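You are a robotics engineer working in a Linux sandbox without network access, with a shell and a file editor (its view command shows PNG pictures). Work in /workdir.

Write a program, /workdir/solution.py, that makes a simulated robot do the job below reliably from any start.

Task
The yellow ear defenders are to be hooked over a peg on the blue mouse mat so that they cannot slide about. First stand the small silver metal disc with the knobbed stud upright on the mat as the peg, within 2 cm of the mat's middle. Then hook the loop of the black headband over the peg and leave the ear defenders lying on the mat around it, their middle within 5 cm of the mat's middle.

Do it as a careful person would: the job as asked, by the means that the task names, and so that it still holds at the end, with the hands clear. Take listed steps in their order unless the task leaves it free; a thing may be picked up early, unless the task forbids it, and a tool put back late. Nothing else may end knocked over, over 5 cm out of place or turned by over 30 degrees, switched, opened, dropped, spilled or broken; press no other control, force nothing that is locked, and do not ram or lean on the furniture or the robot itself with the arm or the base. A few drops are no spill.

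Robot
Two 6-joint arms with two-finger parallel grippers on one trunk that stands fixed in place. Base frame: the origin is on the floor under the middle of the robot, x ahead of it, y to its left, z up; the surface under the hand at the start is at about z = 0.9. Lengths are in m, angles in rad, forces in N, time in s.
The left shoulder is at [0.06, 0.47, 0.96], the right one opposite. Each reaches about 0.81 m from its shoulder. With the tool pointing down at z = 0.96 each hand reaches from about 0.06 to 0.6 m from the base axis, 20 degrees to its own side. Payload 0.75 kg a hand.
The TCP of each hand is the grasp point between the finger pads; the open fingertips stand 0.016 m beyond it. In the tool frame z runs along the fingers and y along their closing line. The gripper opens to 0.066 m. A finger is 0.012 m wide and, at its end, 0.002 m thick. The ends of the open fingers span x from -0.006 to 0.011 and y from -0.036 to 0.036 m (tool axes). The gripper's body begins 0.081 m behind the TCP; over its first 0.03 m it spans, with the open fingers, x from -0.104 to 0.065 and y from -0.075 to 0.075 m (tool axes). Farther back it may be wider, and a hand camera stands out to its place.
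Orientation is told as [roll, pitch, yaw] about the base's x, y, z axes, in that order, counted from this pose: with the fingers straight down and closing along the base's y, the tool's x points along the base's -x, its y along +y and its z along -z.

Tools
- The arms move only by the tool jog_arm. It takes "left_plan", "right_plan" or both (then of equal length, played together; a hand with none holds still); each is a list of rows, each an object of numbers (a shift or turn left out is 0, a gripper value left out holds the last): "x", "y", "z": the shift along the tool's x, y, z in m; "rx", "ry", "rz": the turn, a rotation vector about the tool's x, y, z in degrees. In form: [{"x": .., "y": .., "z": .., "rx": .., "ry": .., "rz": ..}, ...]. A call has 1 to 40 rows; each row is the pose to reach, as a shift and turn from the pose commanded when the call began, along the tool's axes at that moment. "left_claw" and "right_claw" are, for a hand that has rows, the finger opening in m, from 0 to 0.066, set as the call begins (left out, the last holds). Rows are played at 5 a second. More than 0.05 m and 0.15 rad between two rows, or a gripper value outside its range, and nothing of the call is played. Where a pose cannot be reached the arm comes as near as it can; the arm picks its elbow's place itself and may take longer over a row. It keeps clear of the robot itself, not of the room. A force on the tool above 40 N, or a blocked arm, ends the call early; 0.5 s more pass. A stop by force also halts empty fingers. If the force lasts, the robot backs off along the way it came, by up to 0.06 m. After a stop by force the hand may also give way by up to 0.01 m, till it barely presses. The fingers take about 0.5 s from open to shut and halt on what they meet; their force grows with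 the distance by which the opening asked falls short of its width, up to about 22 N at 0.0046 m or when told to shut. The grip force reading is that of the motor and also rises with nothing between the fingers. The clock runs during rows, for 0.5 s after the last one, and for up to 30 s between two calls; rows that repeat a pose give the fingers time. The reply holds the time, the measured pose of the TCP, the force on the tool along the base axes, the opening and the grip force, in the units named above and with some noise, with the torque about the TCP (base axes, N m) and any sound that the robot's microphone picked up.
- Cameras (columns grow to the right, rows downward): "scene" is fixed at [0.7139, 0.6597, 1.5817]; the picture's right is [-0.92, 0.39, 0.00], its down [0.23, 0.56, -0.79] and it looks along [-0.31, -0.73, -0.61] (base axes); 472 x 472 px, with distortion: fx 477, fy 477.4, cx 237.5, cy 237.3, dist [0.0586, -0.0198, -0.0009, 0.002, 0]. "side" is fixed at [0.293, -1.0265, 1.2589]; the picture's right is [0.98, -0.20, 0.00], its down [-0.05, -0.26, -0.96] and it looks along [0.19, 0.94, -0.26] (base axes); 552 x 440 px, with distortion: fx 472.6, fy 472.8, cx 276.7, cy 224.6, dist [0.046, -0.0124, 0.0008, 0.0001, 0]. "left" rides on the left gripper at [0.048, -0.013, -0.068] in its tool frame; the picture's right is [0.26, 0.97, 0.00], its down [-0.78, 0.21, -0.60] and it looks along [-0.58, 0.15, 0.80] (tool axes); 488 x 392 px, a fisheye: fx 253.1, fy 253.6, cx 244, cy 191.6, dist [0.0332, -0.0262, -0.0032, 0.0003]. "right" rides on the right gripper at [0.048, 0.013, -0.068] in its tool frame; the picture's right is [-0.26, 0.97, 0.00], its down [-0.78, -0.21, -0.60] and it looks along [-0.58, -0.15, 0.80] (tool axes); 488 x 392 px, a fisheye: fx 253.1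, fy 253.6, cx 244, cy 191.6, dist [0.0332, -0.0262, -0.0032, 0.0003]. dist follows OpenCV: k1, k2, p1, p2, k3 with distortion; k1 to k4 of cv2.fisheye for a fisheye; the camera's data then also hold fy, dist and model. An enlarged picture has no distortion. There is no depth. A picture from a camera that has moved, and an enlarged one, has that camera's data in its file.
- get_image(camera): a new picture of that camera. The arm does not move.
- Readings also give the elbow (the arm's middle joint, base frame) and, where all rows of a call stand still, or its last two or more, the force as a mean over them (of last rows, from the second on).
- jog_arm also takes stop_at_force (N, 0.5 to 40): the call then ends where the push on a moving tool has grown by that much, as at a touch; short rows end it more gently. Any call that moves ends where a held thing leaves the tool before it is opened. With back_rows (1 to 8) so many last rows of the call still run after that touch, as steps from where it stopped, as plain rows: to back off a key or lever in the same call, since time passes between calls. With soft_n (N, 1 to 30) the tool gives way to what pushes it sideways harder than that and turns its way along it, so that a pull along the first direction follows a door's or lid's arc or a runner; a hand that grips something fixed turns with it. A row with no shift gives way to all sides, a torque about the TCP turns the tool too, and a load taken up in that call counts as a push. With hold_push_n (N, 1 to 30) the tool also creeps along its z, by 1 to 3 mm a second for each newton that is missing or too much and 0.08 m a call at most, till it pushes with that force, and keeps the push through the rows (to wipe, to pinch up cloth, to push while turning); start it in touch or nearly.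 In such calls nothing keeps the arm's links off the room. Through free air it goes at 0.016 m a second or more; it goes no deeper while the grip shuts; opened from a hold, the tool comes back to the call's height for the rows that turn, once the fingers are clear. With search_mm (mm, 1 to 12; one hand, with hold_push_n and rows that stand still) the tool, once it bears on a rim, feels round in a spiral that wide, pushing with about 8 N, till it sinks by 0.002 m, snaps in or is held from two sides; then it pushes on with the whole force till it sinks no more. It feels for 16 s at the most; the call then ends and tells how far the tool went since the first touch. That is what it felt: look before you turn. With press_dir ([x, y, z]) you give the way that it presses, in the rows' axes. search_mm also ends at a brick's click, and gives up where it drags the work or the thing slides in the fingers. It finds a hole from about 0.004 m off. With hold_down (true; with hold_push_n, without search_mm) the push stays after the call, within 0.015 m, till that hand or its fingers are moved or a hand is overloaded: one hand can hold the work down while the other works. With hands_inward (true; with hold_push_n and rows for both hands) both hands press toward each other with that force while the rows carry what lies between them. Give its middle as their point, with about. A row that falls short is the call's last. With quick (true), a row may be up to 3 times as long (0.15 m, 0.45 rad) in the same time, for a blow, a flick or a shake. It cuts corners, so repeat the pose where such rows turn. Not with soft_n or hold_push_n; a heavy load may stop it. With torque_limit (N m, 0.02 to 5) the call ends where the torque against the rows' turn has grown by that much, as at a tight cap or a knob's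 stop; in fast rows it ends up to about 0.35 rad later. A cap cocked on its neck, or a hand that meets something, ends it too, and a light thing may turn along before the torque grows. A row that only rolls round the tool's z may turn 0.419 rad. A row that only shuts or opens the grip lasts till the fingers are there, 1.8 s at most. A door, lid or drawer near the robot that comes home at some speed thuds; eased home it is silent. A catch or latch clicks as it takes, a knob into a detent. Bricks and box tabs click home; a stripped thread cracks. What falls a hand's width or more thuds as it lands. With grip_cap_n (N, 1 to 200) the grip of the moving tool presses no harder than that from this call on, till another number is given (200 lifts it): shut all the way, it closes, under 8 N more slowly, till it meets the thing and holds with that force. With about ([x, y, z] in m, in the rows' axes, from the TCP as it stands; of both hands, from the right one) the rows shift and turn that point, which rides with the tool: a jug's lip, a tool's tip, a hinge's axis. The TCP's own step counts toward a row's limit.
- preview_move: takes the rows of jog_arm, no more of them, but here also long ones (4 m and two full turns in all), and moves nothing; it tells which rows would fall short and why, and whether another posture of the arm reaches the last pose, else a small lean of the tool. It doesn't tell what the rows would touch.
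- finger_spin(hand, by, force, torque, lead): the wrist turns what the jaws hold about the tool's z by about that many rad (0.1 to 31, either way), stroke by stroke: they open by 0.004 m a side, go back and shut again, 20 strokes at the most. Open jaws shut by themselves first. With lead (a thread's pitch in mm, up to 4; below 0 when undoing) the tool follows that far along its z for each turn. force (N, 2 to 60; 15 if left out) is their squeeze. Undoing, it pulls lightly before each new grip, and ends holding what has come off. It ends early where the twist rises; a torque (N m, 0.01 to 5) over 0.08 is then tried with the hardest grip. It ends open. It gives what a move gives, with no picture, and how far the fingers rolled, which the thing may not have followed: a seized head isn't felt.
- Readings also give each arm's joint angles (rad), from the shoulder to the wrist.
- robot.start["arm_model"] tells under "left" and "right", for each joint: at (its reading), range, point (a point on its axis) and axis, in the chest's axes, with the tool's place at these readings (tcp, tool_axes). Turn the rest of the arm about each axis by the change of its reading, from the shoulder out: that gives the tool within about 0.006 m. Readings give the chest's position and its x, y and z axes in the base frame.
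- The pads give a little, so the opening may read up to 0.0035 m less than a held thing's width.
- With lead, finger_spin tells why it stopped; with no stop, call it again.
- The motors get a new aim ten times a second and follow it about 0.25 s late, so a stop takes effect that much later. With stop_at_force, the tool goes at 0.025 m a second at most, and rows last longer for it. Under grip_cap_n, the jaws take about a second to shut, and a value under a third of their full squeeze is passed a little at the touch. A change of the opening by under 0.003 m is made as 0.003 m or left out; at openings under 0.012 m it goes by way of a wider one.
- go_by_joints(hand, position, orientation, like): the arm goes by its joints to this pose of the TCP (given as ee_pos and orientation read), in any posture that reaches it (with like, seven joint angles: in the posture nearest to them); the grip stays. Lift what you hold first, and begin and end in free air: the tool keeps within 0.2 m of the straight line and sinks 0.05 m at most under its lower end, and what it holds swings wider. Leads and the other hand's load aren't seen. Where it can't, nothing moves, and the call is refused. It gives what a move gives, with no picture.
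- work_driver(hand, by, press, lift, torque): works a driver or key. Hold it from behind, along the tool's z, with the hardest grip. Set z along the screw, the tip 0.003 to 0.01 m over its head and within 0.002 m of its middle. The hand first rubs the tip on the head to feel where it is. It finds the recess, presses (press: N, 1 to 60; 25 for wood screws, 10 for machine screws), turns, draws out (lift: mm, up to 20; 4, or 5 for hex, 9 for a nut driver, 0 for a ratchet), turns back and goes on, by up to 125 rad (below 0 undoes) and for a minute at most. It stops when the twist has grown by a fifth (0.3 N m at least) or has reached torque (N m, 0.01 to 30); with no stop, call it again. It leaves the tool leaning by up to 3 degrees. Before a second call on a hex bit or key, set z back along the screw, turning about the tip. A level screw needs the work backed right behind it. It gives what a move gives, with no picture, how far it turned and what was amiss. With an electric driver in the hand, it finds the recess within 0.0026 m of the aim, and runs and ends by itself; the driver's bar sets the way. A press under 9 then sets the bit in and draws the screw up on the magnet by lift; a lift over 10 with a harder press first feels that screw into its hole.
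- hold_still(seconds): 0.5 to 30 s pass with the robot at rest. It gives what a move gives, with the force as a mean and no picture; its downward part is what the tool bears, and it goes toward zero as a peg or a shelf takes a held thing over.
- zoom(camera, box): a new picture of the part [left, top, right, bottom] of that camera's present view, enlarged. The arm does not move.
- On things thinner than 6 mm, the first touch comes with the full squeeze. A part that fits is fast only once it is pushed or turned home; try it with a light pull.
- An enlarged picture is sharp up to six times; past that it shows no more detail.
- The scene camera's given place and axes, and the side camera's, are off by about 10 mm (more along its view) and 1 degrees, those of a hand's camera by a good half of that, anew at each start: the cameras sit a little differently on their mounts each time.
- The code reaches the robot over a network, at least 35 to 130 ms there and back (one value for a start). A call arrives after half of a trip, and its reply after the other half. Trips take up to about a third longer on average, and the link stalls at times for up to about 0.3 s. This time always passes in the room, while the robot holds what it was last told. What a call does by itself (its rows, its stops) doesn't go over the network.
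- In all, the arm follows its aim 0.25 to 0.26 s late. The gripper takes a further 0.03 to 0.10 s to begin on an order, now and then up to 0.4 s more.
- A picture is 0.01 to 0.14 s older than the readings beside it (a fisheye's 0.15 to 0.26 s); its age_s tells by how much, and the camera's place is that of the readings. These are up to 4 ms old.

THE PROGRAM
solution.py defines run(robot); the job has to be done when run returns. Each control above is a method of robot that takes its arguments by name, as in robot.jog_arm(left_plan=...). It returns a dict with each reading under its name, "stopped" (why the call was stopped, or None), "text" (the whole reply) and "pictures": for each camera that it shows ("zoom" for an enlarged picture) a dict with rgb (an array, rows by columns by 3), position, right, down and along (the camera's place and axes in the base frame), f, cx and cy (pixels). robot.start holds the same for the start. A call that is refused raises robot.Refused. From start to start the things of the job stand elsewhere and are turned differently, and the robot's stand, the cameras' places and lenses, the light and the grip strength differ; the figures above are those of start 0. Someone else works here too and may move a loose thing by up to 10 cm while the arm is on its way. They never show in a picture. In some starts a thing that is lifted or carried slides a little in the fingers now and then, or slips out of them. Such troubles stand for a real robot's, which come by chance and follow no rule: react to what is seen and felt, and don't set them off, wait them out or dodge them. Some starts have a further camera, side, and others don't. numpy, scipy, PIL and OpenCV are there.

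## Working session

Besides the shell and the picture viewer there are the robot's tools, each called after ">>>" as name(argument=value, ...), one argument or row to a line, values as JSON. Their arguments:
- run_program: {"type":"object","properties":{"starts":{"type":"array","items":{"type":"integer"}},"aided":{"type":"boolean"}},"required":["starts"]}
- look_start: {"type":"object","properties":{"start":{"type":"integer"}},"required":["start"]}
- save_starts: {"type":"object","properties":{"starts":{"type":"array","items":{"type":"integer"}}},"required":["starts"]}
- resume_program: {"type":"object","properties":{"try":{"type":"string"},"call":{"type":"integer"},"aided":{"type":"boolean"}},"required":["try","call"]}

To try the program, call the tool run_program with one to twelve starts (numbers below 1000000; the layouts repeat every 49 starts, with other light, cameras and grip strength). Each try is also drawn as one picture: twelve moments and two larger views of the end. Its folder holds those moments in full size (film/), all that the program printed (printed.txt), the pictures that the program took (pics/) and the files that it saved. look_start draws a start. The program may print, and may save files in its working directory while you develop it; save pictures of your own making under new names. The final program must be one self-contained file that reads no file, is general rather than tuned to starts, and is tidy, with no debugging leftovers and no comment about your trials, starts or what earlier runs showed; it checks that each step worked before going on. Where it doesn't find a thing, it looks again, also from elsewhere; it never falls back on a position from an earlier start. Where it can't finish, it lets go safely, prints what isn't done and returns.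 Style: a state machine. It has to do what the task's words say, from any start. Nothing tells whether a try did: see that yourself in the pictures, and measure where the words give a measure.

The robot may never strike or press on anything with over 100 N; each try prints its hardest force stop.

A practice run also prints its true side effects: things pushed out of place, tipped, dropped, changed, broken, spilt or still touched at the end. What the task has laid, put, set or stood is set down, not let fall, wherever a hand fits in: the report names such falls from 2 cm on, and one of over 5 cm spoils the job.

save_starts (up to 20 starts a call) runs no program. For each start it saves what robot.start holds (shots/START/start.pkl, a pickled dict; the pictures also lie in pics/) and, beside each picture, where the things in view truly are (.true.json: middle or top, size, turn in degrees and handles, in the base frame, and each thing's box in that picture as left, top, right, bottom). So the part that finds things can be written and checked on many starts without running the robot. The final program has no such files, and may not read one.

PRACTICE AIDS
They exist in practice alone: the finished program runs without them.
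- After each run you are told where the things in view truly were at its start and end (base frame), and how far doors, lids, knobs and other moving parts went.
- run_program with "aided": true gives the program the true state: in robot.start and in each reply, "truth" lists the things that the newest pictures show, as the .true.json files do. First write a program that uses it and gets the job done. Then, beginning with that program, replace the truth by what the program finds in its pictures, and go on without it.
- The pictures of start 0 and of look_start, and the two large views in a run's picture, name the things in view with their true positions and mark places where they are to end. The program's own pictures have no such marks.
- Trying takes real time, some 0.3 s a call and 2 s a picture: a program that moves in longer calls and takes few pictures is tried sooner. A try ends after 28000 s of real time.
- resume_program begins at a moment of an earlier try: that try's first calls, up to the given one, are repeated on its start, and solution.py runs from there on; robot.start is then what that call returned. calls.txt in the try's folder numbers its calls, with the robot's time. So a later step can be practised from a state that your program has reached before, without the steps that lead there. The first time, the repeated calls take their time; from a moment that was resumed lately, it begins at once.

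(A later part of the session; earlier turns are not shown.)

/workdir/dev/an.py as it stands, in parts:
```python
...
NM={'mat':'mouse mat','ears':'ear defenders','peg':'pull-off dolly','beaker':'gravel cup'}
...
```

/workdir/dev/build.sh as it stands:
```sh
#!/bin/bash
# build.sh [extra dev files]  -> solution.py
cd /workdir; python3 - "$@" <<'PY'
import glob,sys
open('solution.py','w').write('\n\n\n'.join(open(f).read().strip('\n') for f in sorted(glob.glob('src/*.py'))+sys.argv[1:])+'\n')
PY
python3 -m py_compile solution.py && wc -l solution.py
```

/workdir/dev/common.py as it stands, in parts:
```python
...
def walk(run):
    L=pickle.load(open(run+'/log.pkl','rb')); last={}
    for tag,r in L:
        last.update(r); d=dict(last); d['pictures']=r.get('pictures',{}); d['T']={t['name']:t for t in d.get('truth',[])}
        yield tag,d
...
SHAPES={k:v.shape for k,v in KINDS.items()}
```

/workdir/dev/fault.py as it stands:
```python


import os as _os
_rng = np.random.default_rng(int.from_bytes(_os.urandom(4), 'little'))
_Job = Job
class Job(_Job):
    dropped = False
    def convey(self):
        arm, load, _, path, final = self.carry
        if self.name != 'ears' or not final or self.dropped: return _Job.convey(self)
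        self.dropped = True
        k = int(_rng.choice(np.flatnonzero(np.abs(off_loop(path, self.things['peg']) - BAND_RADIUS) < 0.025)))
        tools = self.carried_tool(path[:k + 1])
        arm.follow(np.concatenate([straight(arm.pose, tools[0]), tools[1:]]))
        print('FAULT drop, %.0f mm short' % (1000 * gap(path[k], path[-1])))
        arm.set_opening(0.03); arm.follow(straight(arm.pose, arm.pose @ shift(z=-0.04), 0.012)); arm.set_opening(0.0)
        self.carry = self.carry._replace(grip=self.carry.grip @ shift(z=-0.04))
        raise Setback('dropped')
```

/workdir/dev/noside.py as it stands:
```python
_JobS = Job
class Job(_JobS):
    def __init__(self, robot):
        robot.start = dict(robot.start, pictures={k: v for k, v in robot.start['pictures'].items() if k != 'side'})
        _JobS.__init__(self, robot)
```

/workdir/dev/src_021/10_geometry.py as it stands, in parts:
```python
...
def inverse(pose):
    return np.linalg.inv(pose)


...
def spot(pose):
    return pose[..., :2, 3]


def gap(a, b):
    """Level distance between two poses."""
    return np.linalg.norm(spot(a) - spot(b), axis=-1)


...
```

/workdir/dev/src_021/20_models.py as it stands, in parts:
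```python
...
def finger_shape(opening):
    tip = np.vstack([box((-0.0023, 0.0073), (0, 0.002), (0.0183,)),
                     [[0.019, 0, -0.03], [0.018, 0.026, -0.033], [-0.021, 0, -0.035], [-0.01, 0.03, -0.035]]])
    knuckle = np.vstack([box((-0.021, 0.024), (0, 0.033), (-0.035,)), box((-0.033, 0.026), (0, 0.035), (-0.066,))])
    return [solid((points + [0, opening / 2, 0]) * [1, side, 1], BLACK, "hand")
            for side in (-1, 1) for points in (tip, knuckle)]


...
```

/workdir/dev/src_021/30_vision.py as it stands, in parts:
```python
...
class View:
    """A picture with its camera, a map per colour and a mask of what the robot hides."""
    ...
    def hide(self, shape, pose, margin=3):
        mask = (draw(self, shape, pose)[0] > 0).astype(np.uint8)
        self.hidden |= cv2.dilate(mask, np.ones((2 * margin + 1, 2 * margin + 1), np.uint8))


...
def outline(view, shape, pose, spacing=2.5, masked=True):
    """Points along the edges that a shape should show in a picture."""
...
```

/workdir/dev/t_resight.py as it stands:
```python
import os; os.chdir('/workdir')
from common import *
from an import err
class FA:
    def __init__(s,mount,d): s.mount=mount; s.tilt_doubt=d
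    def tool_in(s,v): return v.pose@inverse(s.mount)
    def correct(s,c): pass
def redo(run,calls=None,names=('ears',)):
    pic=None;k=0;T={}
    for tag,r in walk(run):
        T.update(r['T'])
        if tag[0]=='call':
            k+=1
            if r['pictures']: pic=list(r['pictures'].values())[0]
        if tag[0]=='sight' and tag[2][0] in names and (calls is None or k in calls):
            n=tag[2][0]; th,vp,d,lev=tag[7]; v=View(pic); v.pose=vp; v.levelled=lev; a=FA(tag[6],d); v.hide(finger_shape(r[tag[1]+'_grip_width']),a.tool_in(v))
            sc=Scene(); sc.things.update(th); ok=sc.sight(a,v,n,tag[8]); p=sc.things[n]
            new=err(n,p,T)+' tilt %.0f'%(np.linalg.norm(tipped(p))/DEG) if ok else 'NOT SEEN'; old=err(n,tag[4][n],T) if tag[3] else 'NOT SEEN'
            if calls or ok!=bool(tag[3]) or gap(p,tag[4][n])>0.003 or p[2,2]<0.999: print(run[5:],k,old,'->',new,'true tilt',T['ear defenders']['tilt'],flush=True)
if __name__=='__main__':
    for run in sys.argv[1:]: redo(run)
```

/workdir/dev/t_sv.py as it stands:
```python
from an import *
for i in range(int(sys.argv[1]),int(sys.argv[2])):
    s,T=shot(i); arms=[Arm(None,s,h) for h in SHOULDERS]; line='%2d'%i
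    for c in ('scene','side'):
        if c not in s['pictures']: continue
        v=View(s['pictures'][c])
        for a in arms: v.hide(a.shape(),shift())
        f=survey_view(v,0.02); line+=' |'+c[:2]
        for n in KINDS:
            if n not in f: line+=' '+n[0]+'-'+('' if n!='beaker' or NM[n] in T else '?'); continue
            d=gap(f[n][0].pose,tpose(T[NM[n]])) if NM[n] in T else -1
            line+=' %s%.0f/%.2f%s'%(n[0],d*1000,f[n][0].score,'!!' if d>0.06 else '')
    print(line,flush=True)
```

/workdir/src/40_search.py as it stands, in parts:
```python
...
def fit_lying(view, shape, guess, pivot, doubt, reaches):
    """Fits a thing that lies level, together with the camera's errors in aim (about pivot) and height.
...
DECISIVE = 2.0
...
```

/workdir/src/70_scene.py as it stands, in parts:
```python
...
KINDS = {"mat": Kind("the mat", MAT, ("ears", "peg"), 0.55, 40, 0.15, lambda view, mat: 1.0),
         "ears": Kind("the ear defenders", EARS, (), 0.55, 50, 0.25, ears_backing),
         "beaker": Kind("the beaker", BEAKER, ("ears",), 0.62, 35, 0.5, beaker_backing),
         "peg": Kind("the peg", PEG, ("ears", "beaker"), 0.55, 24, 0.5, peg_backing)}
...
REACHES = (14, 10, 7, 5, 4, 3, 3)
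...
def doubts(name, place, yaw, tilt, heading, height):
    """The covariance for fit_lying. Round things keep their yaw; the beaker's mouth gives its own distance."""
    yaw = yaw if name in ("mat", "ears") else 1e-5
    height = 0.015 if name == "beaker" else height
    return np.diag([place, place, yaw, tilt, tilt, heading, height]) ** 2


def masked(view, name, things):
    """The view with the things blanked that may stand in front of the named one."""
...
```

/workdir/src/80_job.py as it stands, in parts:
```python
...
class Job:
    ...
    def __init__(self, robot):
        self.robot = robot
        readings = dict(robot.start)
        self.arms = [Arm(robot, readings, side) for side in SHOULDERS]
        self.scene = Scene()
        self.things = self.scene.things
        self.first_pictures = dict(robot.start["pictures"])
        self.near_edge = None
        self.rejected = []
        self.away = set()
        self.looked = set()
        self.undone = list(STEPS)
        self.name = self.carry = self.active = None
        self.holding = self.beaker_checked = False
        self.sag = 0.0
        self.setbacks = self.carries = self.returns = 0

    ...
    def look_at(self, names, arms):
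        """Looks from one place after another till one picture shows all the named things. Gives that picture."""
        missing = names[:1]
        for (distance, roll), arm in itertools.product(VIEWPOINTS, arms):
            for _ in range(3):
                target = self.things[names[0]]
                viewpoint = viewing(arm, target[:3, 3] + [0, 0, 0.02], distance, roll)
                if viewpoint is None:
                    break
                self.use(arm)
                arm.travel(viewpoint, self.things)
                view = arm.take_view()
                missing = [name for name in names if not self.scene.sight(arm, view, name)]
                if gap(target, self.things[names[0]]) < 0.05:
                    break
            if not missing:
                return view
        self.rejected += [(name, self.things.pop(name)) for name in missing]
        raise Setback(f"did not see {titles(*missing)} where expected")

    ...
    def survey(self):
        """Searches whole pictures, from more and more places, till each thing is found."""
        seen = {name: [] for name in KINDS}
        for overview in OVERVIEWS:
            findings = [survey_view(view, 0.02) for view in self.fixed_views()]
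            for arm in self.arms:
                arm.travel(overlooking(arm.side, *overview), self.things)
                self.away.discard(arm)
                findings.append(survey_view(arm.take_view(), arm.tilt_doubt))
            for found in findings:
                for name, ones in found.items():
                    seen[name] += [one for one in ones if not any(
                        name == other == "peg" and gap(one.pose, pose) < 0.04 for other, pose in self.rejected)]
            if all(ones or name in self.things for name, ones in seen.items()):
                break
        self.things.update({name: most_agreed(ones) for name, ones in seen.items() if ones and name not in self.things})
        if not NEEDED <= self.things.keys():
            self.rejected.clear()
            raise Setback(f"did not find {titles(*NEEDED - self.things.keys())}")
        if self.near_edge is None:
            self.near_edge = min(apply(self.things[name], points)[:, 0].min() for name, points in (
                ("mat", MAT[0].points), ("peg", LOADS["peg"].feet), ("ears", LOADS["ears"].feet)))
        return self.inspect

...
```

View /workdir/pics/t.png

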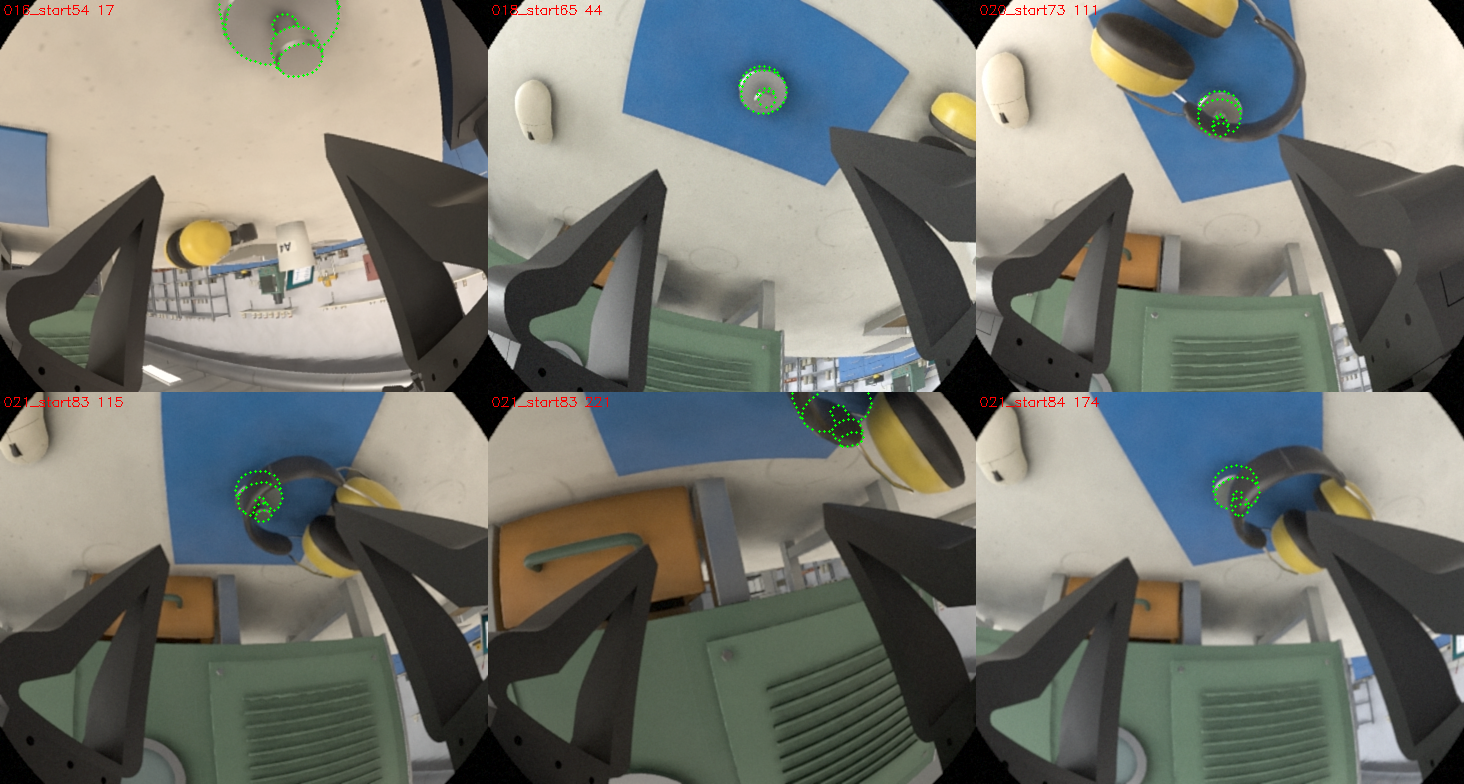

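```bash
cd /workdir && python3 - <<'E'
def sub(f,a,b):
    s=open(f).read(); assert s.count(a)==1,(f,a,s.count(a)); open(f,'w').write(s.replace(a,b))
sub('src/80_job.py','''                    seen[name] += [one for one in ones if not any(
                        name == other == "peg" and gap(one.pose, pose) < 0.04 for other, pose in self.rejected)]
''','''                    seen[name] += [one for one in ones if name != "peg" or one.backing >= DECISIVE
                                   or all(gap(one.pose, pose) > 0.04 for pose in self.false_pegs)]
''')
sub('src/80_job.py','''        self.rejected += [(name, self.things.pop(name)) for name in missing]
''','''        if "peg" in missing:
            self.false_pegs.append(self.things["peg"])
        for name in missing:
            del self.things[name]
''')
sub('src/80_job.py','self.rejected.clear()','self.false_pegs.clear()')
sub('src/80_job.py','self.rejected = []','self.false_pegs = []')
E
grep -n rejected src/*.py; cd dev; export OMP_NUM_THREADS=1; (python3 t_sv.py 0 20 > /tmp/a0 2>&1 & python3 t_sv.py 20 40 > /tmp/a1 2>&1; wait); cat /tmp/a0 /tmp/a1
```

```text
 0 |sc m13/0.96 e17/0.92 b-1000/1.00 p20/0.96 |si m24/0.96 e- b-? p31/0.91
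 1 |sc m18/0.83 e17/0.98 b15/0.89 p18/0.89 |si m18/0.99 e18/0.86 b- p14/0.84
 2 |sc m5/0.96 e6/0.95 b- p9/0.87 |si m21/0.92 e20/0.75 b- p29/0.93
 3 |sc m7/0.98 e8/0.93 b- p10/0.83 |si m23/0.98 e8/0.68 b- p14/0.93
 4 |sc m- e16/0.86 b-? p11/0.89 |si m18/0.97 e2/0.81 b-? p6/0.86
 5 |sc m30/1.00 e40/0.88 b-? p34/0.80 |si m24/1.00 e14/0.79 b-? p18/0.83
 6 |sc m16/1.00 e25/0.99 b- p24/0.84 |si m24/0.98 e12/0.82 b- p13/0.86
 7 |sc m4/0.99 e14/1.00 b- p10/0.88 |si m32/1.00 e14/0.83 b- p25/0.93
 8 |sc m24/0.99 e18/0.97 b14/0.89 p17/0.91 |si m36/0.89 e23/0.68 b- p30/0.81
 9 |sc m18/0.93 e16/0.97 b7/1.00 p21/0.87 |si m10/1.00 e14/0.92 b- p8/0.89
10 |sc m16/0.98 e17/0.94 b13/1.00 p26/0.84 |si m29/0.64 e28/0.90 b- p46/0.85
11 |sc m14/0.93 e20/0.97 b- p20/0.85 |si m28/0.96 e- b- p26/0.96
12 |sc m16/1.00 e26/0.95 b- p24/0.83 |si m- e10/0.85 b- p12/0.93
13 |sc m21/0.84 e30/0.89 b20/1.00 p33/0.88 |si m9/0.97 e13/0.97 b- p14/0.92
14 |sc m3/1.00 e6/0.95 b- p12/0.82 |si m- e18/0.75 b- p35/0.85
15 |sc m16/0.97 e19/0.94 b12/1.00 p22/0.95 |si m- e14/0.86 b- p8/0.93
16 |sc m18/0.93 e19/0.96 b- p22/0.88 |si m12/1.00 e- b- p11/0.92
17 |sc m13/1.00 e20/0.97 b-? p21/0.93 |si m29/1.00 e14/0.79 b-? p20/0.85
18 |sc m12/1.00 e15/0.95 b- p18/0.89 |si m9/1.00 e16/0.85 b- p9/0.84
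19 |sc m16/0.97 e15/0.91 b10/1.00 p19/0.91 |si m31/0.83 e33/0.91 b- p47/0.86
20 |sc m12/1.00 e19/0.98 b- p15/0.82 |si m21/0.99 e26/0.93 b- p22/0.95
21 |sc m11/0.96 e6/0.92 b8/0.99 p9/0.96 |si m28/0.83 e29/0.89 b- p42/0.91
22 |sc m9/0.99 e8/0.84 b- p10/0.95 |si m25/0.96 e34/0.93 b- p29/0.88
23 |sc m8/1.00 e11/0.95 b- p12/0.88 |si m17/1.00 e8/0.72 b- p6/0.90
24 |sc m25/0.94 e29/0.74 b23/0.98 p36/0.93 |si m23/0.96 e29/0.85 b- p18/0.91
25 |sc m37/0.99 e40/0.98 b38/0.96 p43/0.86 |si m13/0.95 e8/0.82 b- p9/0.82
26 |sc m35/0.98 e24/0.80 b10/1.00 p35/0.85 |si m39/0.93 e27/0.92 b- p37/0.71
27 |sc m20/1.00 e12/0.96 b-1000/1.00 p17/0.90 |si m12/1.00 e23/0.97 b-? p18/0.98
28 |sc m13/0.95 e9/0.80 b- p14/0.84 |si m5/0.99 e12/0.91 b- p9/0.87
29 |sc m10/1.00 e11/0.96 b- p9/0.95 |si m34/0.94 e26/0.86 b- p39/0.70
30 |sc m13/1.00 e12/0.96 b- p12/0.96 |si m23/0.70 e26/0.80 b- p27/0.85
31 |sc m32/1.00 e37/0.93 b33/1.00 p550/0.59!! |si m21/0.99 e11/0.84 b- p17/0.85
32 |sc m28/0.88 e25/0.96 b- p34/0.83 |si m15/0.97 e13/0.97 b- p6/0.70
33 |sc m11/1.00 e10/0.93 b10/0.88 p11/0.88 |si m23/0.90 e23/0.95 b- p13/0.88
34 |sc m31/0.99 e22/0.98 b-? p22/0.82 |si m28/0.98 e15/0.81 b-? p19/0.78
35 |sc m19/1.00 e27/0.98 b- p27/0.78 |si m22/0.76 e9/0.88 b- p264/0.67!!
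36 |sc m4/1.00 e1/0.98 b-? p6/0.82 |si m32/0.97 e17/0.84 b-? p26/0.86
37 |sc m10/0.97 e8/0.94 b- p3/0.78 |si m- e19/0.81 b- p31/0.79
38 |sc m10/0.99 e16/0.95 b- p17/0.78 |si m43/0.95 e16/0.77 b- p22/0.95
39 |sc m8/1.00 e10/0.99 b- p10/0.77 |si m- e8/0.85 b- p7/0.91
```

```bash
cd /workdir && dev/build.sh dev/noside.py dev/fault.py dev/rec.py dev/log.py && awk 'length>120' src/*.py | wc -l; cd dev && cat > t_margin.py <<'E'
import os; os.chdir('/workdir')
from common import *
from an import err,NM
from t_resight import FA
rows=[]
runs=sorted(glob.glob('runs/01[3-9]_*')+glob.glob('runs/02*'))[int(sys.argv[1])::2]
for run in runs:
    if not os.path.exists(run+'/log.pkl'): continue
    pic=None;k=0;T={};state=None
    for tag,r in walk(run):
        T.update(r['T'])
        if tag[0]=='state': state=tag[1]
        if tag[0]=='call':
            k+=1
            if r['pictures']: pic=list(r['pictures'].values())[0]
        if tag[0]=='sight' and tag[2][0] in('ears','mat') and len(tag)>8:
            n=tag[2][0]; th,vp,d,lev=tag[7]; v=View(pic); v.pose=vp; v.levelled=lev; a=FA(tag[6],d); v.hide(finger_shape(r[tag[1]+'_grip_width']),a.tool_in(v))
            clear=masked(v,n,th); camera=(0.006,0.0005,0.002) if lev else (d,0.005,0.004)
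            guess=tag[4][n] if tag[3] else th[n]
            pose,corr,fit=fit_lying(clear,SHAPES[n],guess,a.tool_in(v)[:3,3],doubts(n,0.012,0.06,*camera),REACHES)
            pict=inverse(corr)@pose
            sh=fit.count/max(1,len(outline(clear,SHAPES[n],pict,masked=False).points))
            rows.append((run[5:],k,state,n,bool(tag[3]),fit.score,fit.count,sh,KINDS[n].backing(clear,pict),float(np.linalg.norm(spot(pose)-T[NM[n]]['centre'][:2])),T[NM[n]]['tilt'],lev))
pickle.dump(rows,open('/tmp/margin%s.pkl'%sys.argv[1],'wb'))
E
export OMP_NUM_THREADS=1; (python3 t_margin.py 0 & python3 t_margin.py 1; wait); python3 - <<'E'
import pickle,numpy as np
np.set_printoptions(precision=2,suppress=True)
R=sum((pickle.load(open(f'/tmp/margin{i}.pkl','rb')) for i in (0,1)),[])
for n in('mat','ears'):
    for st in sorted({r[2] for r in R if r[3]==n}):
        Q=np.array([r[4:] for r in R if r[3]==n and r[2]==st],float)
        g=Q[Q[:,0]>0]
        print(n,st,len(Q),'unseen',int((Q[:,0]==0).sum()),'score',np.percentile(g[:,1],[0,1,5,25,50]),'shown',np.percentile(g[:,3],[0,1,5]),'back',np.percentile(g[:,4],[0,1,5,25]))
for r in sorted(R):
    if not r[4] or r[5]<0.6 or r[8]<1: print(*r[:5],np.array(r[5:],float))
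E
```

```text
1690 solution.py
0
mat convey 154 unseen 4 score [0.93 0.94 0.98 1.   1.  ] shown [0.2  0.21 0.27] back [1. 1. 1. 1.]
mat inspect 358 unseen 0 score [0.68 0.81 0.89 0.99 1.  ] shown [0.58 0.62 0.66] back [1. 1. 1. 1.]
ears approach 357 unseen 2 score [0.59 0.65 0.71 0.8  0.85] shown [0.39 0.46 0.56] back [0.   0.93 0.98 1.17]
ears inspect 103 unseen 1 score [0.55 0.55 0.6  0.75 0.85] shown [0.6  0.61 0.74] back [0.9  0.94 1.2  1.36]
ears locate 310 unseen 8 score [0.58 0.6  0.72 0.86 0.92] shown [0.27 0.36 0.63] back [0.   0.94 1.06 1.32]
013_start11 38 approach ears True [  0.83 428.     0.64   0.98   0.     0.     0.  ]
013_start34 50 approach ears True [  0.94 412.     0.83   0.96   0.01   0.     0.  ]
013_start35 41 approach ears True [  0.93 404.     0.82   0.94   0.     0.     0.  ]
014_start12 70 approach ears True [  0.59 276.     0.86   0.92   0.1    0.     0.  ]
014_start14 49 convey mat False [ 0.61 18.    0.1   1.    0.01  0.    0.  ]
014_start17 43 approach ears True [  0.87 395.     0.66   0.94   0.01   0.     0.  ]
014_start20 10 locate ears True [ 0.99 85.    0.92  0.94  0.01  0.    1.  ]
014_start20 15 locate ears False [ 1.   15.    0.08  0.94  0.01  0.    1.  ]
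014_start23 42 approach ears False [  0.08 333.     0.79   0.88   0.08   0.     0.  ]
016_start51 9 locate ears False [0.   0.   0.   0.94 0.02 0.   1.  ]
016_start51 15 locate ears True [ 0.82 99.    0.43  0.94  0.01  0.    1.  ]
016_start51 31 locate ears True [  0.9  102.     0.46   0.94   0.01   0.     1.  ]
016_start56 9 locate ears False [0.   0.   0.   0.94 0.01 0.   1.  ]
017_start59 59 approach ears True [  0.93 404.     0.89   0.98   0.     0.     0.  ]
017_start59 61 approach ears True [  0.96 413.     0.81   0.94   0.     0.     0.  ]
017_start60 32 locate ears False [0.   0.   0.   0.94 0.02 0.   1.  ]
017_start60 43 convey mat False [ 1.   39.    0.23  1.    0.01  0.    0.  ]
017_start60 62 approach ears True [  0.88 520.     0.75   0.98   0.     0.     0.  ]
017_start61 38 approach ears False [  0.04 479.     0.88   0.     0.09   0.     0.  ]
018_start64 32 locate ears False [0.   0.   0.   0.94 0.01 0.   1.  ]
018_start64 47 locate ears False [0.   0.   0.   0.94 0.01 0.   1.  ]
018_start64 92 inspect ears True [  0.55 316.     0.85   1.36   0.01   9.     1.  ]
018_start64 94 locate ears True [  0.6  271.     0.92   0.     0.09   9.     0.  ]
018_start64 96 locate ears True [  0.6  376.     1.     0.     0.09   9.     0.  ]
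018_start64 98 approach ears True [  0.65 392.     0.93   0.     0.09   9.     0.  ]
018_start64 100 approach ears True [  0.69 388.     0.87   0.96   0.09   9.     0.  ]
018_start64 102 approach ears True [  0.72 428.     0.82   0.94   0.09   9.     0.  ]
018_start65 37 convey mat False [  0.07 109.     0.38   1.     0.     0.     0.  ]
018_start65 46 locate ears True [ 0.73 60.    0.34  0.9   0.05  0.    1.  ]
019_start69 10 locate ears True [ 0.93 97.    0.8   0.94  0.01  0.    1.  ]
019_start69 15 locate ears False [ 0.85 41.    0.22  0.98  0.01  0.    1.  ]
019_start69 21 locate ears False [0.   0.   0.   0.94 0.01 0.   1.  ]
020_start73 61 inspect ears True [  0.55 395.     0.99   0.96   0.01  22.     1.  ]
020_start73 65 inspect ears True [  0.98 192.     0.99   0.94   0.09  22.     1.  ]
020_start73 91 locate ears True [  0.99 186.     1.     0.94   0.09  22.     1.  ]
020_start73 97 approach ears True [  0.67 219.     0.92   0.9    0.09  22.     0.  ]
020_start73 109 approach ears True [  0.77 210.     0.79   0.94   0.09  22.     0.  ]
020_start73 121 approach ears True [  0.78 207.     0.78   0.94   0.09  22.     0.  ]
020_start73 285 approach ears True [  0.77 215.     0.77   0.94   0.09  22.     0.  ]
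020_start74 65 inspect ears False [  0.43 342.     0.93   0.     0.01  20.     1.  ]
020_start74 67 inspect ears True [  0.87 202.     0.99   0.9    0.09  20.     1.  ]
020_start74 71 locate ears True [  0.58 341.     0.92   1.16   0.01  20.     0.  ]
020_start74 74 locate ears True [  0.58 354.     0.99   0.94   0.01  20.     0.  ]
020_start74 76 approach ears True [  0.73 388.     0.93   0.96   0.01  20.     0.  ]
020_start74 78 approach ears True [  0.78 434.     0.86   0.88   0.01  20.     0.  ]
020_start74 80 approach ears True [  0.75 498.     0.8    0.94   0.01  20.     0.  ]
021_start83 29 convey mat False [ 0.4  60.    0.38  1.    0.01  0.    0.  ]
021_start83 75 approach ears True [  0.91 389.     0.89   0.98   0.01   0.     0.  ]
021_start83 77 approach ears True [  0.93 421.     0.85   0.94   0.01   0.     0.  ]
021_start84 124 approach ears True [  0.94 424.     0.85   0.94   0.     0.     0.  ]
021_start84 158 inspect ears True [  0.6  244.     0.69   1.36   0.01  20.     1.  ]
021_start84 174 inspect ears True [  0.6  258.     0.74   1.36   0.01  21.     1.  ]
021_start84 178 inspect ears True [  0.6  317.     0.82   1.2    0.02  21.     1.  ]
021_start84 191 inspect ears True [  0.56 288.     0.76   1.36   0.02  21.     1.  ]
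```

>>> run_program(
  starts=[83,84,86,87,88,98],
  aided=true,
)

```text
start 83: the program ran to its end; ended at 745 s after 357 calls; force stops 0; side effects: none; picture: runs/022_start83/film.png
truly, at the start (base frame, m): pull-off dolly middle [0.483, 0.069, 0.922], turned -54.0 degrees; mouse mat middle [0.643, -0.152, 0.902], turned -176.0 degrees; ear defenders middle [0.616, 0.186, 0.941], turned -93.0 degrees; ink pad middle [0.41, 0.8, 0.908], turned -90.0 degrees; rubber stamp middle [0.37, 0.95, 0.939], turned -90.0 degrees; analyser bench front third drawer middle [0.419, -0.09, 0.768], slid to 0.0 (shut 0.0, open 0.38); computer mouse middle [0.55, -0.4, 0.919], turned -90.0 degrees; gravel cup middle [0.64, 0.47, 0.955], turned 0.0 degrees
truly, at the end (base frame, m): pull-off dolly middle [0.472, -0.094, 0.924], turned -81.0 degrees; mouse mat middle [0.643, -0.152, 0.902], turned -176.0 degrees; ear defenders middle [0.468, -0.048, 0.951], turned 124.0 degrees; computer mouse middle [0.55, -0.4, 0.919], turned -90.0 degrees; gravel cup middle [0.64, 0.47, 0.955], turned 0.0 degrees
truly, parts that move: analyser bench front third drawer slides from 0 (shut) to 380 (open) mm: 0 at the start, 0 to 0 on the way, 0 at the end; particle analyser catch drawer slides from 0 (shut) to 220 (open) mm: 0 at the start, 0 to 0 on the way, 0 at the end; analyser bench front second drawer slides from 0 (shut) to 380 (open) mm: 0 at the start, 0 to 0 on the way, 0 at the end; particle analyser start button slides from 0 (shut) to 4 (open) mm: -0 at the start, -0 to -0 on the way, -0 at the end
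approach: found the ear defenders in another place
FAULT drop, 51 mm short
convey: dropped
drag: stopped in row 3 (right hand): the held thing left the tool; the commanded pose is now the measured one
approach: lost sight of the ear defenders
drag: stopped in row 4 (right hand): the held thing left the tool; the commanded pose is now the measured one
drag: stopped in row 16 (right hand): the held thing left the tool; the commanded pose is now the measured one
locate: did not see the peg where expected
locate: did not see the peg where expected
locate: did not see the peg where expected
locate: did not see the peg where expected
locate: did not see the peg where expected
locate: did not see the peg where expected
survey: did not find the peg
locate: did not see the peg where expected
not done: stand the peg in the middle of the mat
not done: hook the ear defenders over the peg

start 84: the program ran to its end; ended at 185 s after 107 calls; force stops 0; side effects: none; picture: runs/022_start84/film.png
truly, at the start (base frame, m): pull-off dolly middle [0.489, 0.057, 0.922], turned -58.0 degrees; mouse mat middle [0.65, -0.185, 0.902], turned -154.0 degrees; ear defenders middle [0.649, 0.19, 0.941], turned -113.0 degrees; ink pad middle [0.46, 0.75, 0.908], turned -90.0 degrees; rubber stamp middle [0.42, 0.9, 0.939], turned -90.0 degrees; gravel cup middle [0.548, 0.42, 0.955], turned 0.0 degrees; analyser bench front second drawer middle [0.469, 0.54, 0.768], slid to 0.0 (shut 0.0, open 0.38); analyser bench front third drawer middle [0.469, -0.14, 0.768], slid to 0.0 (shut 0.0, open 0.38); index card middle [0.4, 1.1, 0.901], turned -86.0 degrees
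truly, at the end (base frame, m): pull-off dolly middle [0.651, -0.185, 0.926], turned -73.0 degrees; mouse mat middle [0.65, -0.185, 0.902], turned -154.0 degrees; ear defenders middle [0.651, -0.15, 0.945], turned 167.0 degrees; gravel cup middle [0.548, 0.42, 0.955], turned 0.0 degrees; computer mouse middle [0.6, -0.45, 0.919], turned -90.0 degrees; ink pad middle [0.46, 0.75, 0.908], turned -90.0 degrees
truly, parts that move: analyser bench front second drawer slides from 0 (shut) to 380 (open) mm: 0 at the start, 0 to 0 on the way, 0 at the end; analyser bench front third drawer slides from 0 (shut) to 380 (open) mm: 0 at the start, 0 to 0 on the way, 0 at the end; particle analyser catch drawer slides from 0 (shut) to 220 (open) mm: 0 at the start, 0 to 0 on the way, 0 at the end
FAULT drop, 48 mm short
convey: dropped
done: the ear defenders lie on the mat, hooked over the peg

start 86: the program ran to its end; ended at 173 s after 99 calls; force stops 0; side effects: none; picture: runs/022_start86/film.png
truly, at the start (base frame, m): pull-off dolly middle [0.307, 0.001, 0.922], turned 88.0 degrees; mouse mat middle [0.583, -0.121, 0.902], turned -6.0 degrees; ear defenders middle [0.54, 0.19, 0.941], turned -63.0 degrees; analyser bench front third drawer middle [0.419, -0.19, 0.768], slid to 0.0 (shut 0.0, open 0.38); gravel cup middle [0.45, 0.458, 0.955], turned 0.0 degrees
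truly, at the end (base frame, m): pull-off dolly middle [0.584, -0.121, 0.926], turned 73.0 degrees; mouse mat middle [0.583, -0.121, 0.902], turned -6.0 degrees; ear defenders middle [0.565, -0.11, 0.945], turned -117.0 degrees; gravel cup middle [0.45, 0.458, 0.955], turned 0.0 degrees; computer mouse middle [0.55, -0.5, 0.919], turned -90.0 degrees
truly, parts that move: analyser bench front third drawer slides from 0 (shut) to 380 (open) mm: 0 at the start, 0 to 0 on the way, 0 at the end; analyser bench front second drawer slides from 0 (shut) to 380 (open) mm: 0 at the start, 0 to 0 on the way, 0 at the end; particle analyser catch drawer slides from 0 (shut) to 220 (open) mm: 0 at the start, 0 to 0 on the way, 0 at the end
FAULT drop, 53 mm short
convey: dropped
done: the ear defenders lie on the mat, hooked over the peg

start 87: the program ran to its end; ended at 220 s after 124 calls; force stops 0; side effects: none; picture: runs/022_start87/film.png
truly, at the start (base frame, m): pull-off dolly middle [0.463, 0.062, 0.922], turned 85.0 degrees; mouse mat middle [0.601, -0.217, 0.902], turned 48.0 degrees; ear defenders middle [0.632, 0.198, 0.941], turned 96.0 degrees; ink pad middle [0.41, 0.75, 0.908], turned -90.0 degrees; rubber stamp middle [0.37, 0.9, 0.939], turned -90.0 degrees; analyser bench front second drawer middle [0.419, 0.54, 0.768], slid to 0.0 (shut 0.0, open 0.38); analyser bench front third drawer middle [0.419, -0.14, 0.768], slid to 0.0 (shut 0.0, open 0.38); gravel cup middle [0.622, 0.42, 0.955], turned 0.0 degrees; index card middle [0.35, 1.1, 0.901], turned -86.0 degrees
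truly, at the end (base frame, m): pull-off dolly middle [0.602, -0.217, 0.926], turned 93.0 degrees; mouse mat middle [0.601, -0.217, 0.902], turned 48.0 degrees; ear defenders middle [0.64, -0.213, 0.945], turned 107.0 degrees; computer mouse middle [0.55, -0.45, 0.919], turned -90.0 degrees; gravel cup middle [0.622, 0.42, 0.955], turned 0.0 degrees
truly, parts that move: analyser bench front second drawer slides from 0 (shut) to 380 (open) mm: 0 at the start, 0 to 0 on the way, 0 at the end; analyser bench front third drawer slides from 0 (shut) to 380 (open) mm: 0 at the start, 0 to 0 on the way, 0 at the end; particle analyser catch drawer slides from 0 (shut) to 220 (open) mm: 0 at the start, 0 to 0 on the way, 0 at the end
convey: stopped in row 10 (right hand): the held thing left the tool; the commanded pose is now the measured one
FAULT drop, 63 mm short
convey: dropped
done: the ear defenders lie on the mat, hooked over the peg

start 88: the program ran to its end; ended at 187 s after 102 calls; force stops 0; side effects: none; picture: runs/022_start88/film.png
truly, at the start (base frame, m): pull-off dolly middle [0.453, 0.008, 0.922], turned -121.0 degrees; mouse mat middle [0.504, -0.223, 0.902], turned 32.0 degrees; ear defenders middle [0.478, 0.167, 0.941], turned -44.0 degrees; analyser bench front third drawer middle [0.469, -0.19, 0.768], slid to 0.0 (shut 0.0, open 0.38); computer mouse middle [0.6, -0.5, 0.919], turned -90.0 degrees; gravel cup middle [0.5, 0.403, 0.955], turned 0.0 degrees
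truly, at the end (base frame, m): pull-off dolly middle [0.505, -0.221, 0.926], turned -137.0 degrees; mouse mat middle [0.504, -0.223, 0.902], turned 32.0 degrees; ear defenders middle [0.543, -0.223, 0.945], turned 89.0 degrees; gravel cup middle [0.5, 0.403, 0.955], turned 0.0 degrees; computer mouse middle [0.6, -0.5, 0.919], turned -90.0 degrees
truly, parts that move: analyser bench front third drawer slides from 0 (shut) to 380 (open) mm: 0 at the start, 0 to 0 on the way, 0 at the end; analyser bench front second drawer slides from 0 (shut) to 380 (open) mm: 0 at the start, 0 to 0 on the way, 0 at the end
FAULT drop, 41 mm short
convey: dropped
done: the ear defenders lie on the mat, hooked over the peg

start 98: the program ran to its end; ended at 168 s after 88 calls; force stops 0; side effects: none; picture: runs/022_start98/film.png
truly, at the start (base frame, m): pull-off dolly middle [0.305, -0.026, 0.922], turned -16.0 degrees; mouse mat middle [0.58, -0.269, 0.902], turned -134.0 degrees; ear defenders middle [0.596, 0.154, 0.941], turned 127.0 degrees; analyser bench front third drawer middle [0.419, -0.19, 0.768], slid to 0.0 (shut 0.0, open 0.38); computer mouse middle [0.55, -0.5, 0.919], turned -90.0 degrees
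truly, at the end (base frame, m): pull-off dolly middle [0.58, -0.266, 0.926], turned -32.0 degrees; mouse mat middle [0.58, -0.269, 0.902], turned -134.0 degrees; ear defenders middle [0.597, -0.239, 0.945], turned 145.0 degrees; computer mouse middle [0.55, -0.5, 0.919], turned -90.0 degrees; gravel cup middle [0.581, 0.37, 0.955], turned 0.0 degrees; ink pad middle [0.41, 0.7, 0.908], turned -90.0 degrees
truly, parts that move: analyser bench front third drawer slides from 0 (shut) to 380 (open) mm: 0 at the start, 0 to 0 on the way, 0 at the end; analyser bench front second drawer slides from 0 (shut) to 380 (open) mm: 0 at the start, 0 to 0 on the way, 0 at the end; particle analyser catch drawer slides from 0 (shut) to 220 (open) mm: 0 at the start, 0 to 0 on the way, 0 at the end
approach: lost sight of the ear defenders
FAULT drop, 48 mm short
convey: dropped
done: the ear defenders lie on the mat, hooked over the peg
```

```bash
cd /workdir && python3 dev/an.py runs/022_start83 > /tmp/s.txt; sed -n 28,135p /tmp/s.txt
```

```text
c34 t61 cpu8 LOCATE ears 
     c37 l ears(5,-1,0d) tilt [ 2.6 -1.6 -0.6] rise 6
c37 t68 cpu9 PLAN ears 
c37 t68 cpu9 APPROACH ears left phi 158 lean 30 tw 0 final False
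     c39 l ears(6,-3,-1d) tilt [ 2.9 -1.3 -0.6] rise 3
     c42 l ears(5,-4,-2d) tilt [ 2.8 -1.1 -0.5] rise 2
     c47 l ears(5,-3,-2d) tilt [ 3.3 -0.9 -0.7] rise 3
c47 t79 cpu10 GRASP ears 
c48 t81 cpu10 LIFT ears 
     c51 held True ears(4,-2,-1d) tilt 1/1 low 18/17 w 0.0504
c51 t83 cpu10 CONVEY ears sag 0
     c53 held True ears(-2,-4,-1d) tilt 2/2 low 19/25 w 0.0504
c53 t89 cpu10 SET_DOWN ears sag 0
c56 t93 cpu10 LET_GO ears true low 0.902
c58 t96 cpu10 LOCATE ears 
     c60 l ears(6,-0,0d) tilt [ 2.6 -1.7 -0.5] rise 7
c60 t100 cpu11 PLAN ears 
c60 t100 cpu11 LOCATE ears 
     c63 r ears(-1,5,2d) tilt [ 2.   0.1 -0.9] rise 1
c63 t108 cpu12 PLAN ears 
c63 t108 cpu13 APPROACH ears right phi 1 lean 31 tw 22 final True
     c65 r ears(5,-6,-1d) tilt [ 2.1 -0.4 -0.8] rise -1
c65 t113 cpu13 RECOVER ears 
c65 t113 cpu13 INSPECT ears mat(3,3,2d) ears(5,-6,-1d) beaker(-0,4) peg(2,4)
     c67 r mat(4,4,2d) tilt [ 2.2  0.  -0.8] rise 2
     c67 r peg(3,5) tilt [ 2.2  0.  -0.8] rise 2
c67 t116 cpu13 LOCATE ears 
     c70 l ears(6,1,1d) tilt [ 2.7 -1.5 -0.4] rise 8
c70 t123 cpu14 PLAN ears 
c70 t123 cpu15 LOCATE ears 
     c73 r ears(3,1,1d) tilt [ 2.1  0.6 -0.8] rise -1
c73 t132 cpu15 PLAN ears 
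c73 t132 cpu16 APPROACH ears right phi 6 lean 31 tw 22 final True
     c75 r ears(4,-4,0d) tilt [ 2.2 -0.3 -0.5] rise 2
     c77 r ears(4,-5,-0d) tilt [ 1.6  0.1 -0.2] rise 1
     c79 r ears(4,-5,-0d) tilt [ 2.   0.2 -0.6] rise 1
c79 t142 cpu17 GRASP ears 
c80 t143 cpu17 LIFT ears 
     c83 held True ears(4,-1,0d) tilt 6/6 low 33/29 w 0.0115
c83 t146 cpu17 CONVEY ears sag 0
c87 t156 cpu17 RECOVER ears 
c88 t157 cpu17 LET_GO ears true low 0.885
c89 t158 cpu17 INSPECT ears mat(4,4,2d) ears(-15,-7,10d) beaker(-0,4) peg(3,5)
     c91 r mat(4,2,1d) tilt [ 2.3  0.  -0.7] rise 2
     c91 r ears(-2,-10,3d) tilt [ 2.3  0.  -0.7] rise 2
     c91 r peg(3,3) tilt [ 2.3  0.  -0.7] rise 2
c91 t163 cpu18 LOCATE ears 
     c93 r ears(4,-14,3d) tilt [ 3.8 -0.4 -1.7] rise -1
c93 t166 cpu19 PLAN ears 
c93 t166 cpu20 APPROACH ears right phi 18 lean 1 tw 47 final False
     c95 r ears(2,-17,3d) tilt [ 3.4 -1.1 -1.4] rise -1
     c97 r ears(1,-17,2d) tilt [ 3.3 -1.4 -1.4] rise -3
     c99 r ears(1,-17,2d) tilt [ 3.6 -1.5 -1.5] rise -3
c99 t175 cpu20 GRASP ears 
c100 t179 cpu20 DRAG ears 
   call 101 STOP stopped in row 3 (right hand): the held thing left the tool; the commanded pose is now the measured one
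c101 t180 cpu20 RECOVER ears 
c101 t180 cpu20 LET_GO ears true low 0.89
c103 t184 cpu20 INSPECT ears mat(4,2,1d) ears(-9,8,13d) beaker(-0,4) peg(3,3)
     c105 r mat(9,4,2d) tilt [ 2.4 -0.5 -0.9] rise 1
     c105 r ears(5,-3,3d) tilt [ 2.4 -0.5 -0.9] rise 1
     c105 r peg(4,1) tilt [ 2.4 -0.5 -0.9] rise 1
c105 t189 cpu22 LOCATE ears 
     c107 r ears(3,-3,2d) tilt [ 0.9 -1.3 -0.2] rise -6
c107 t192 cpu22 PLAN ears 
c107 t192 cpu23 APPROACH ears right phi -2 lean 4 tw 48 final False
     c109 r ears(4,-9,1d) tilt [ 0.6 -1.7 -0.1] rise -10
     c111 r ears(4,-11,1d) tilt [ 0.5 -2.4 -0.2] rise -10
     c113 r ears(3,-13,1d) tilt [ 0.3 -2.5 -0.1] rise -11
c114 t200 cpu23 GRASP ears 
c115 t204 cpu23 DRAG ears 
c116 t209 cpu23 LET_GO ears true low 0.881
c118 t213 cpu23 LOCATE ears 
     c120 r ears NOT SEEN tilt [ 0.3 -2.5 -0.1] rise -11
     c123 l ears(5,-14,3d) tilt [ 0.  -1.2  0.9] rise 3
c123 t225 cpu25 PLAN ears 
c123 t225 cpu26 LOCATE ears 
     c126 r ears(6,5,2d) tilt [ 2.  -5.6 -0.8] rise -16
c126 t234 cpu26 PLAN ears 
c126 t234 cpu28 APPROACH ears left phi 22 lean 41 tw 21 final False
     c129 l ears NOT SEEN tilt [ 0.  -1.2  0.9] rise 3
c129 t244 cpu28 RECOVER ears 
c129 t244 cpu28 INSPECT ears mat(9,4,2d) ears(6,5,2d) beaker(-0,4) peg(69,-35)
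     c132 r mat(20,9,1d) tilt [ 3.1 -4.1 -1.4] rise -17
     c132 r peg(3,-3) tilt [ 3.1 -4.1 -1.4] rise -17
c132 t252 cpu29 LOCATE peg 
     c134 r peg(4,4) tilt [ 3.5 -3.7 -1.5] rise -17
     c134 r ears(2,0,3d) tilt [ 3.5 -3.7 -1.5] rise -17
c134 t254 cpu30 PLAN peg 
c134 t254 cpu31 LOCATE ears 
     c136 r ears(8,4,2d) tilt [ 2.8 -5.5 -1.3] rise -17
c136 t258 cpu31 PLAN ears 
c136 t258 cpu34 LOCATE ears 
     c139 l ears(8,-12,-0d) tilt [-2.  -2.9  2.2] rise -1
c139 t268 cpu34 PLAN ears 
c139 t268 cpu36 APPROACH ears right phi 12 lean 6 tw 38 final False
     c142 r ears(1,1,2d) tilt [ 3.3 -6.2 -1.4] rise -17
     c144 r ears(-3,-4,2d) tilt [ 3.6 -6.3 -1.5] rise -18
     c146 r ears(-5,-7,2d) tilt [ 3.6 -6.4 -1.5] rise -18
c147 t285 cpu36 GRASP ears 
c148 t289 cpu36 DRAG ears 
   call 149 STOP stopped in row 4 (right hand): the held thing left the tool; the commanded pose is now the measured one
c149 t291 cpu36 RECOVER ears 
c149 t291 cpu36 LET_GO ears true low 0.884
c151 t295 cpu36 INSPECT ears mat(20,9,1d) ears(-6,12,11d) beaker(-0,4) peg(5,4)
     c153 r mat(26,8,1d) tilt [ 3.6 -4.9 -1.4] rise -19
     c153 r peg(7,-5) tilt [ 3.6 -4.9 -1.4] rise -19
c153 t299 cpu37 LOCATE peg 
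```

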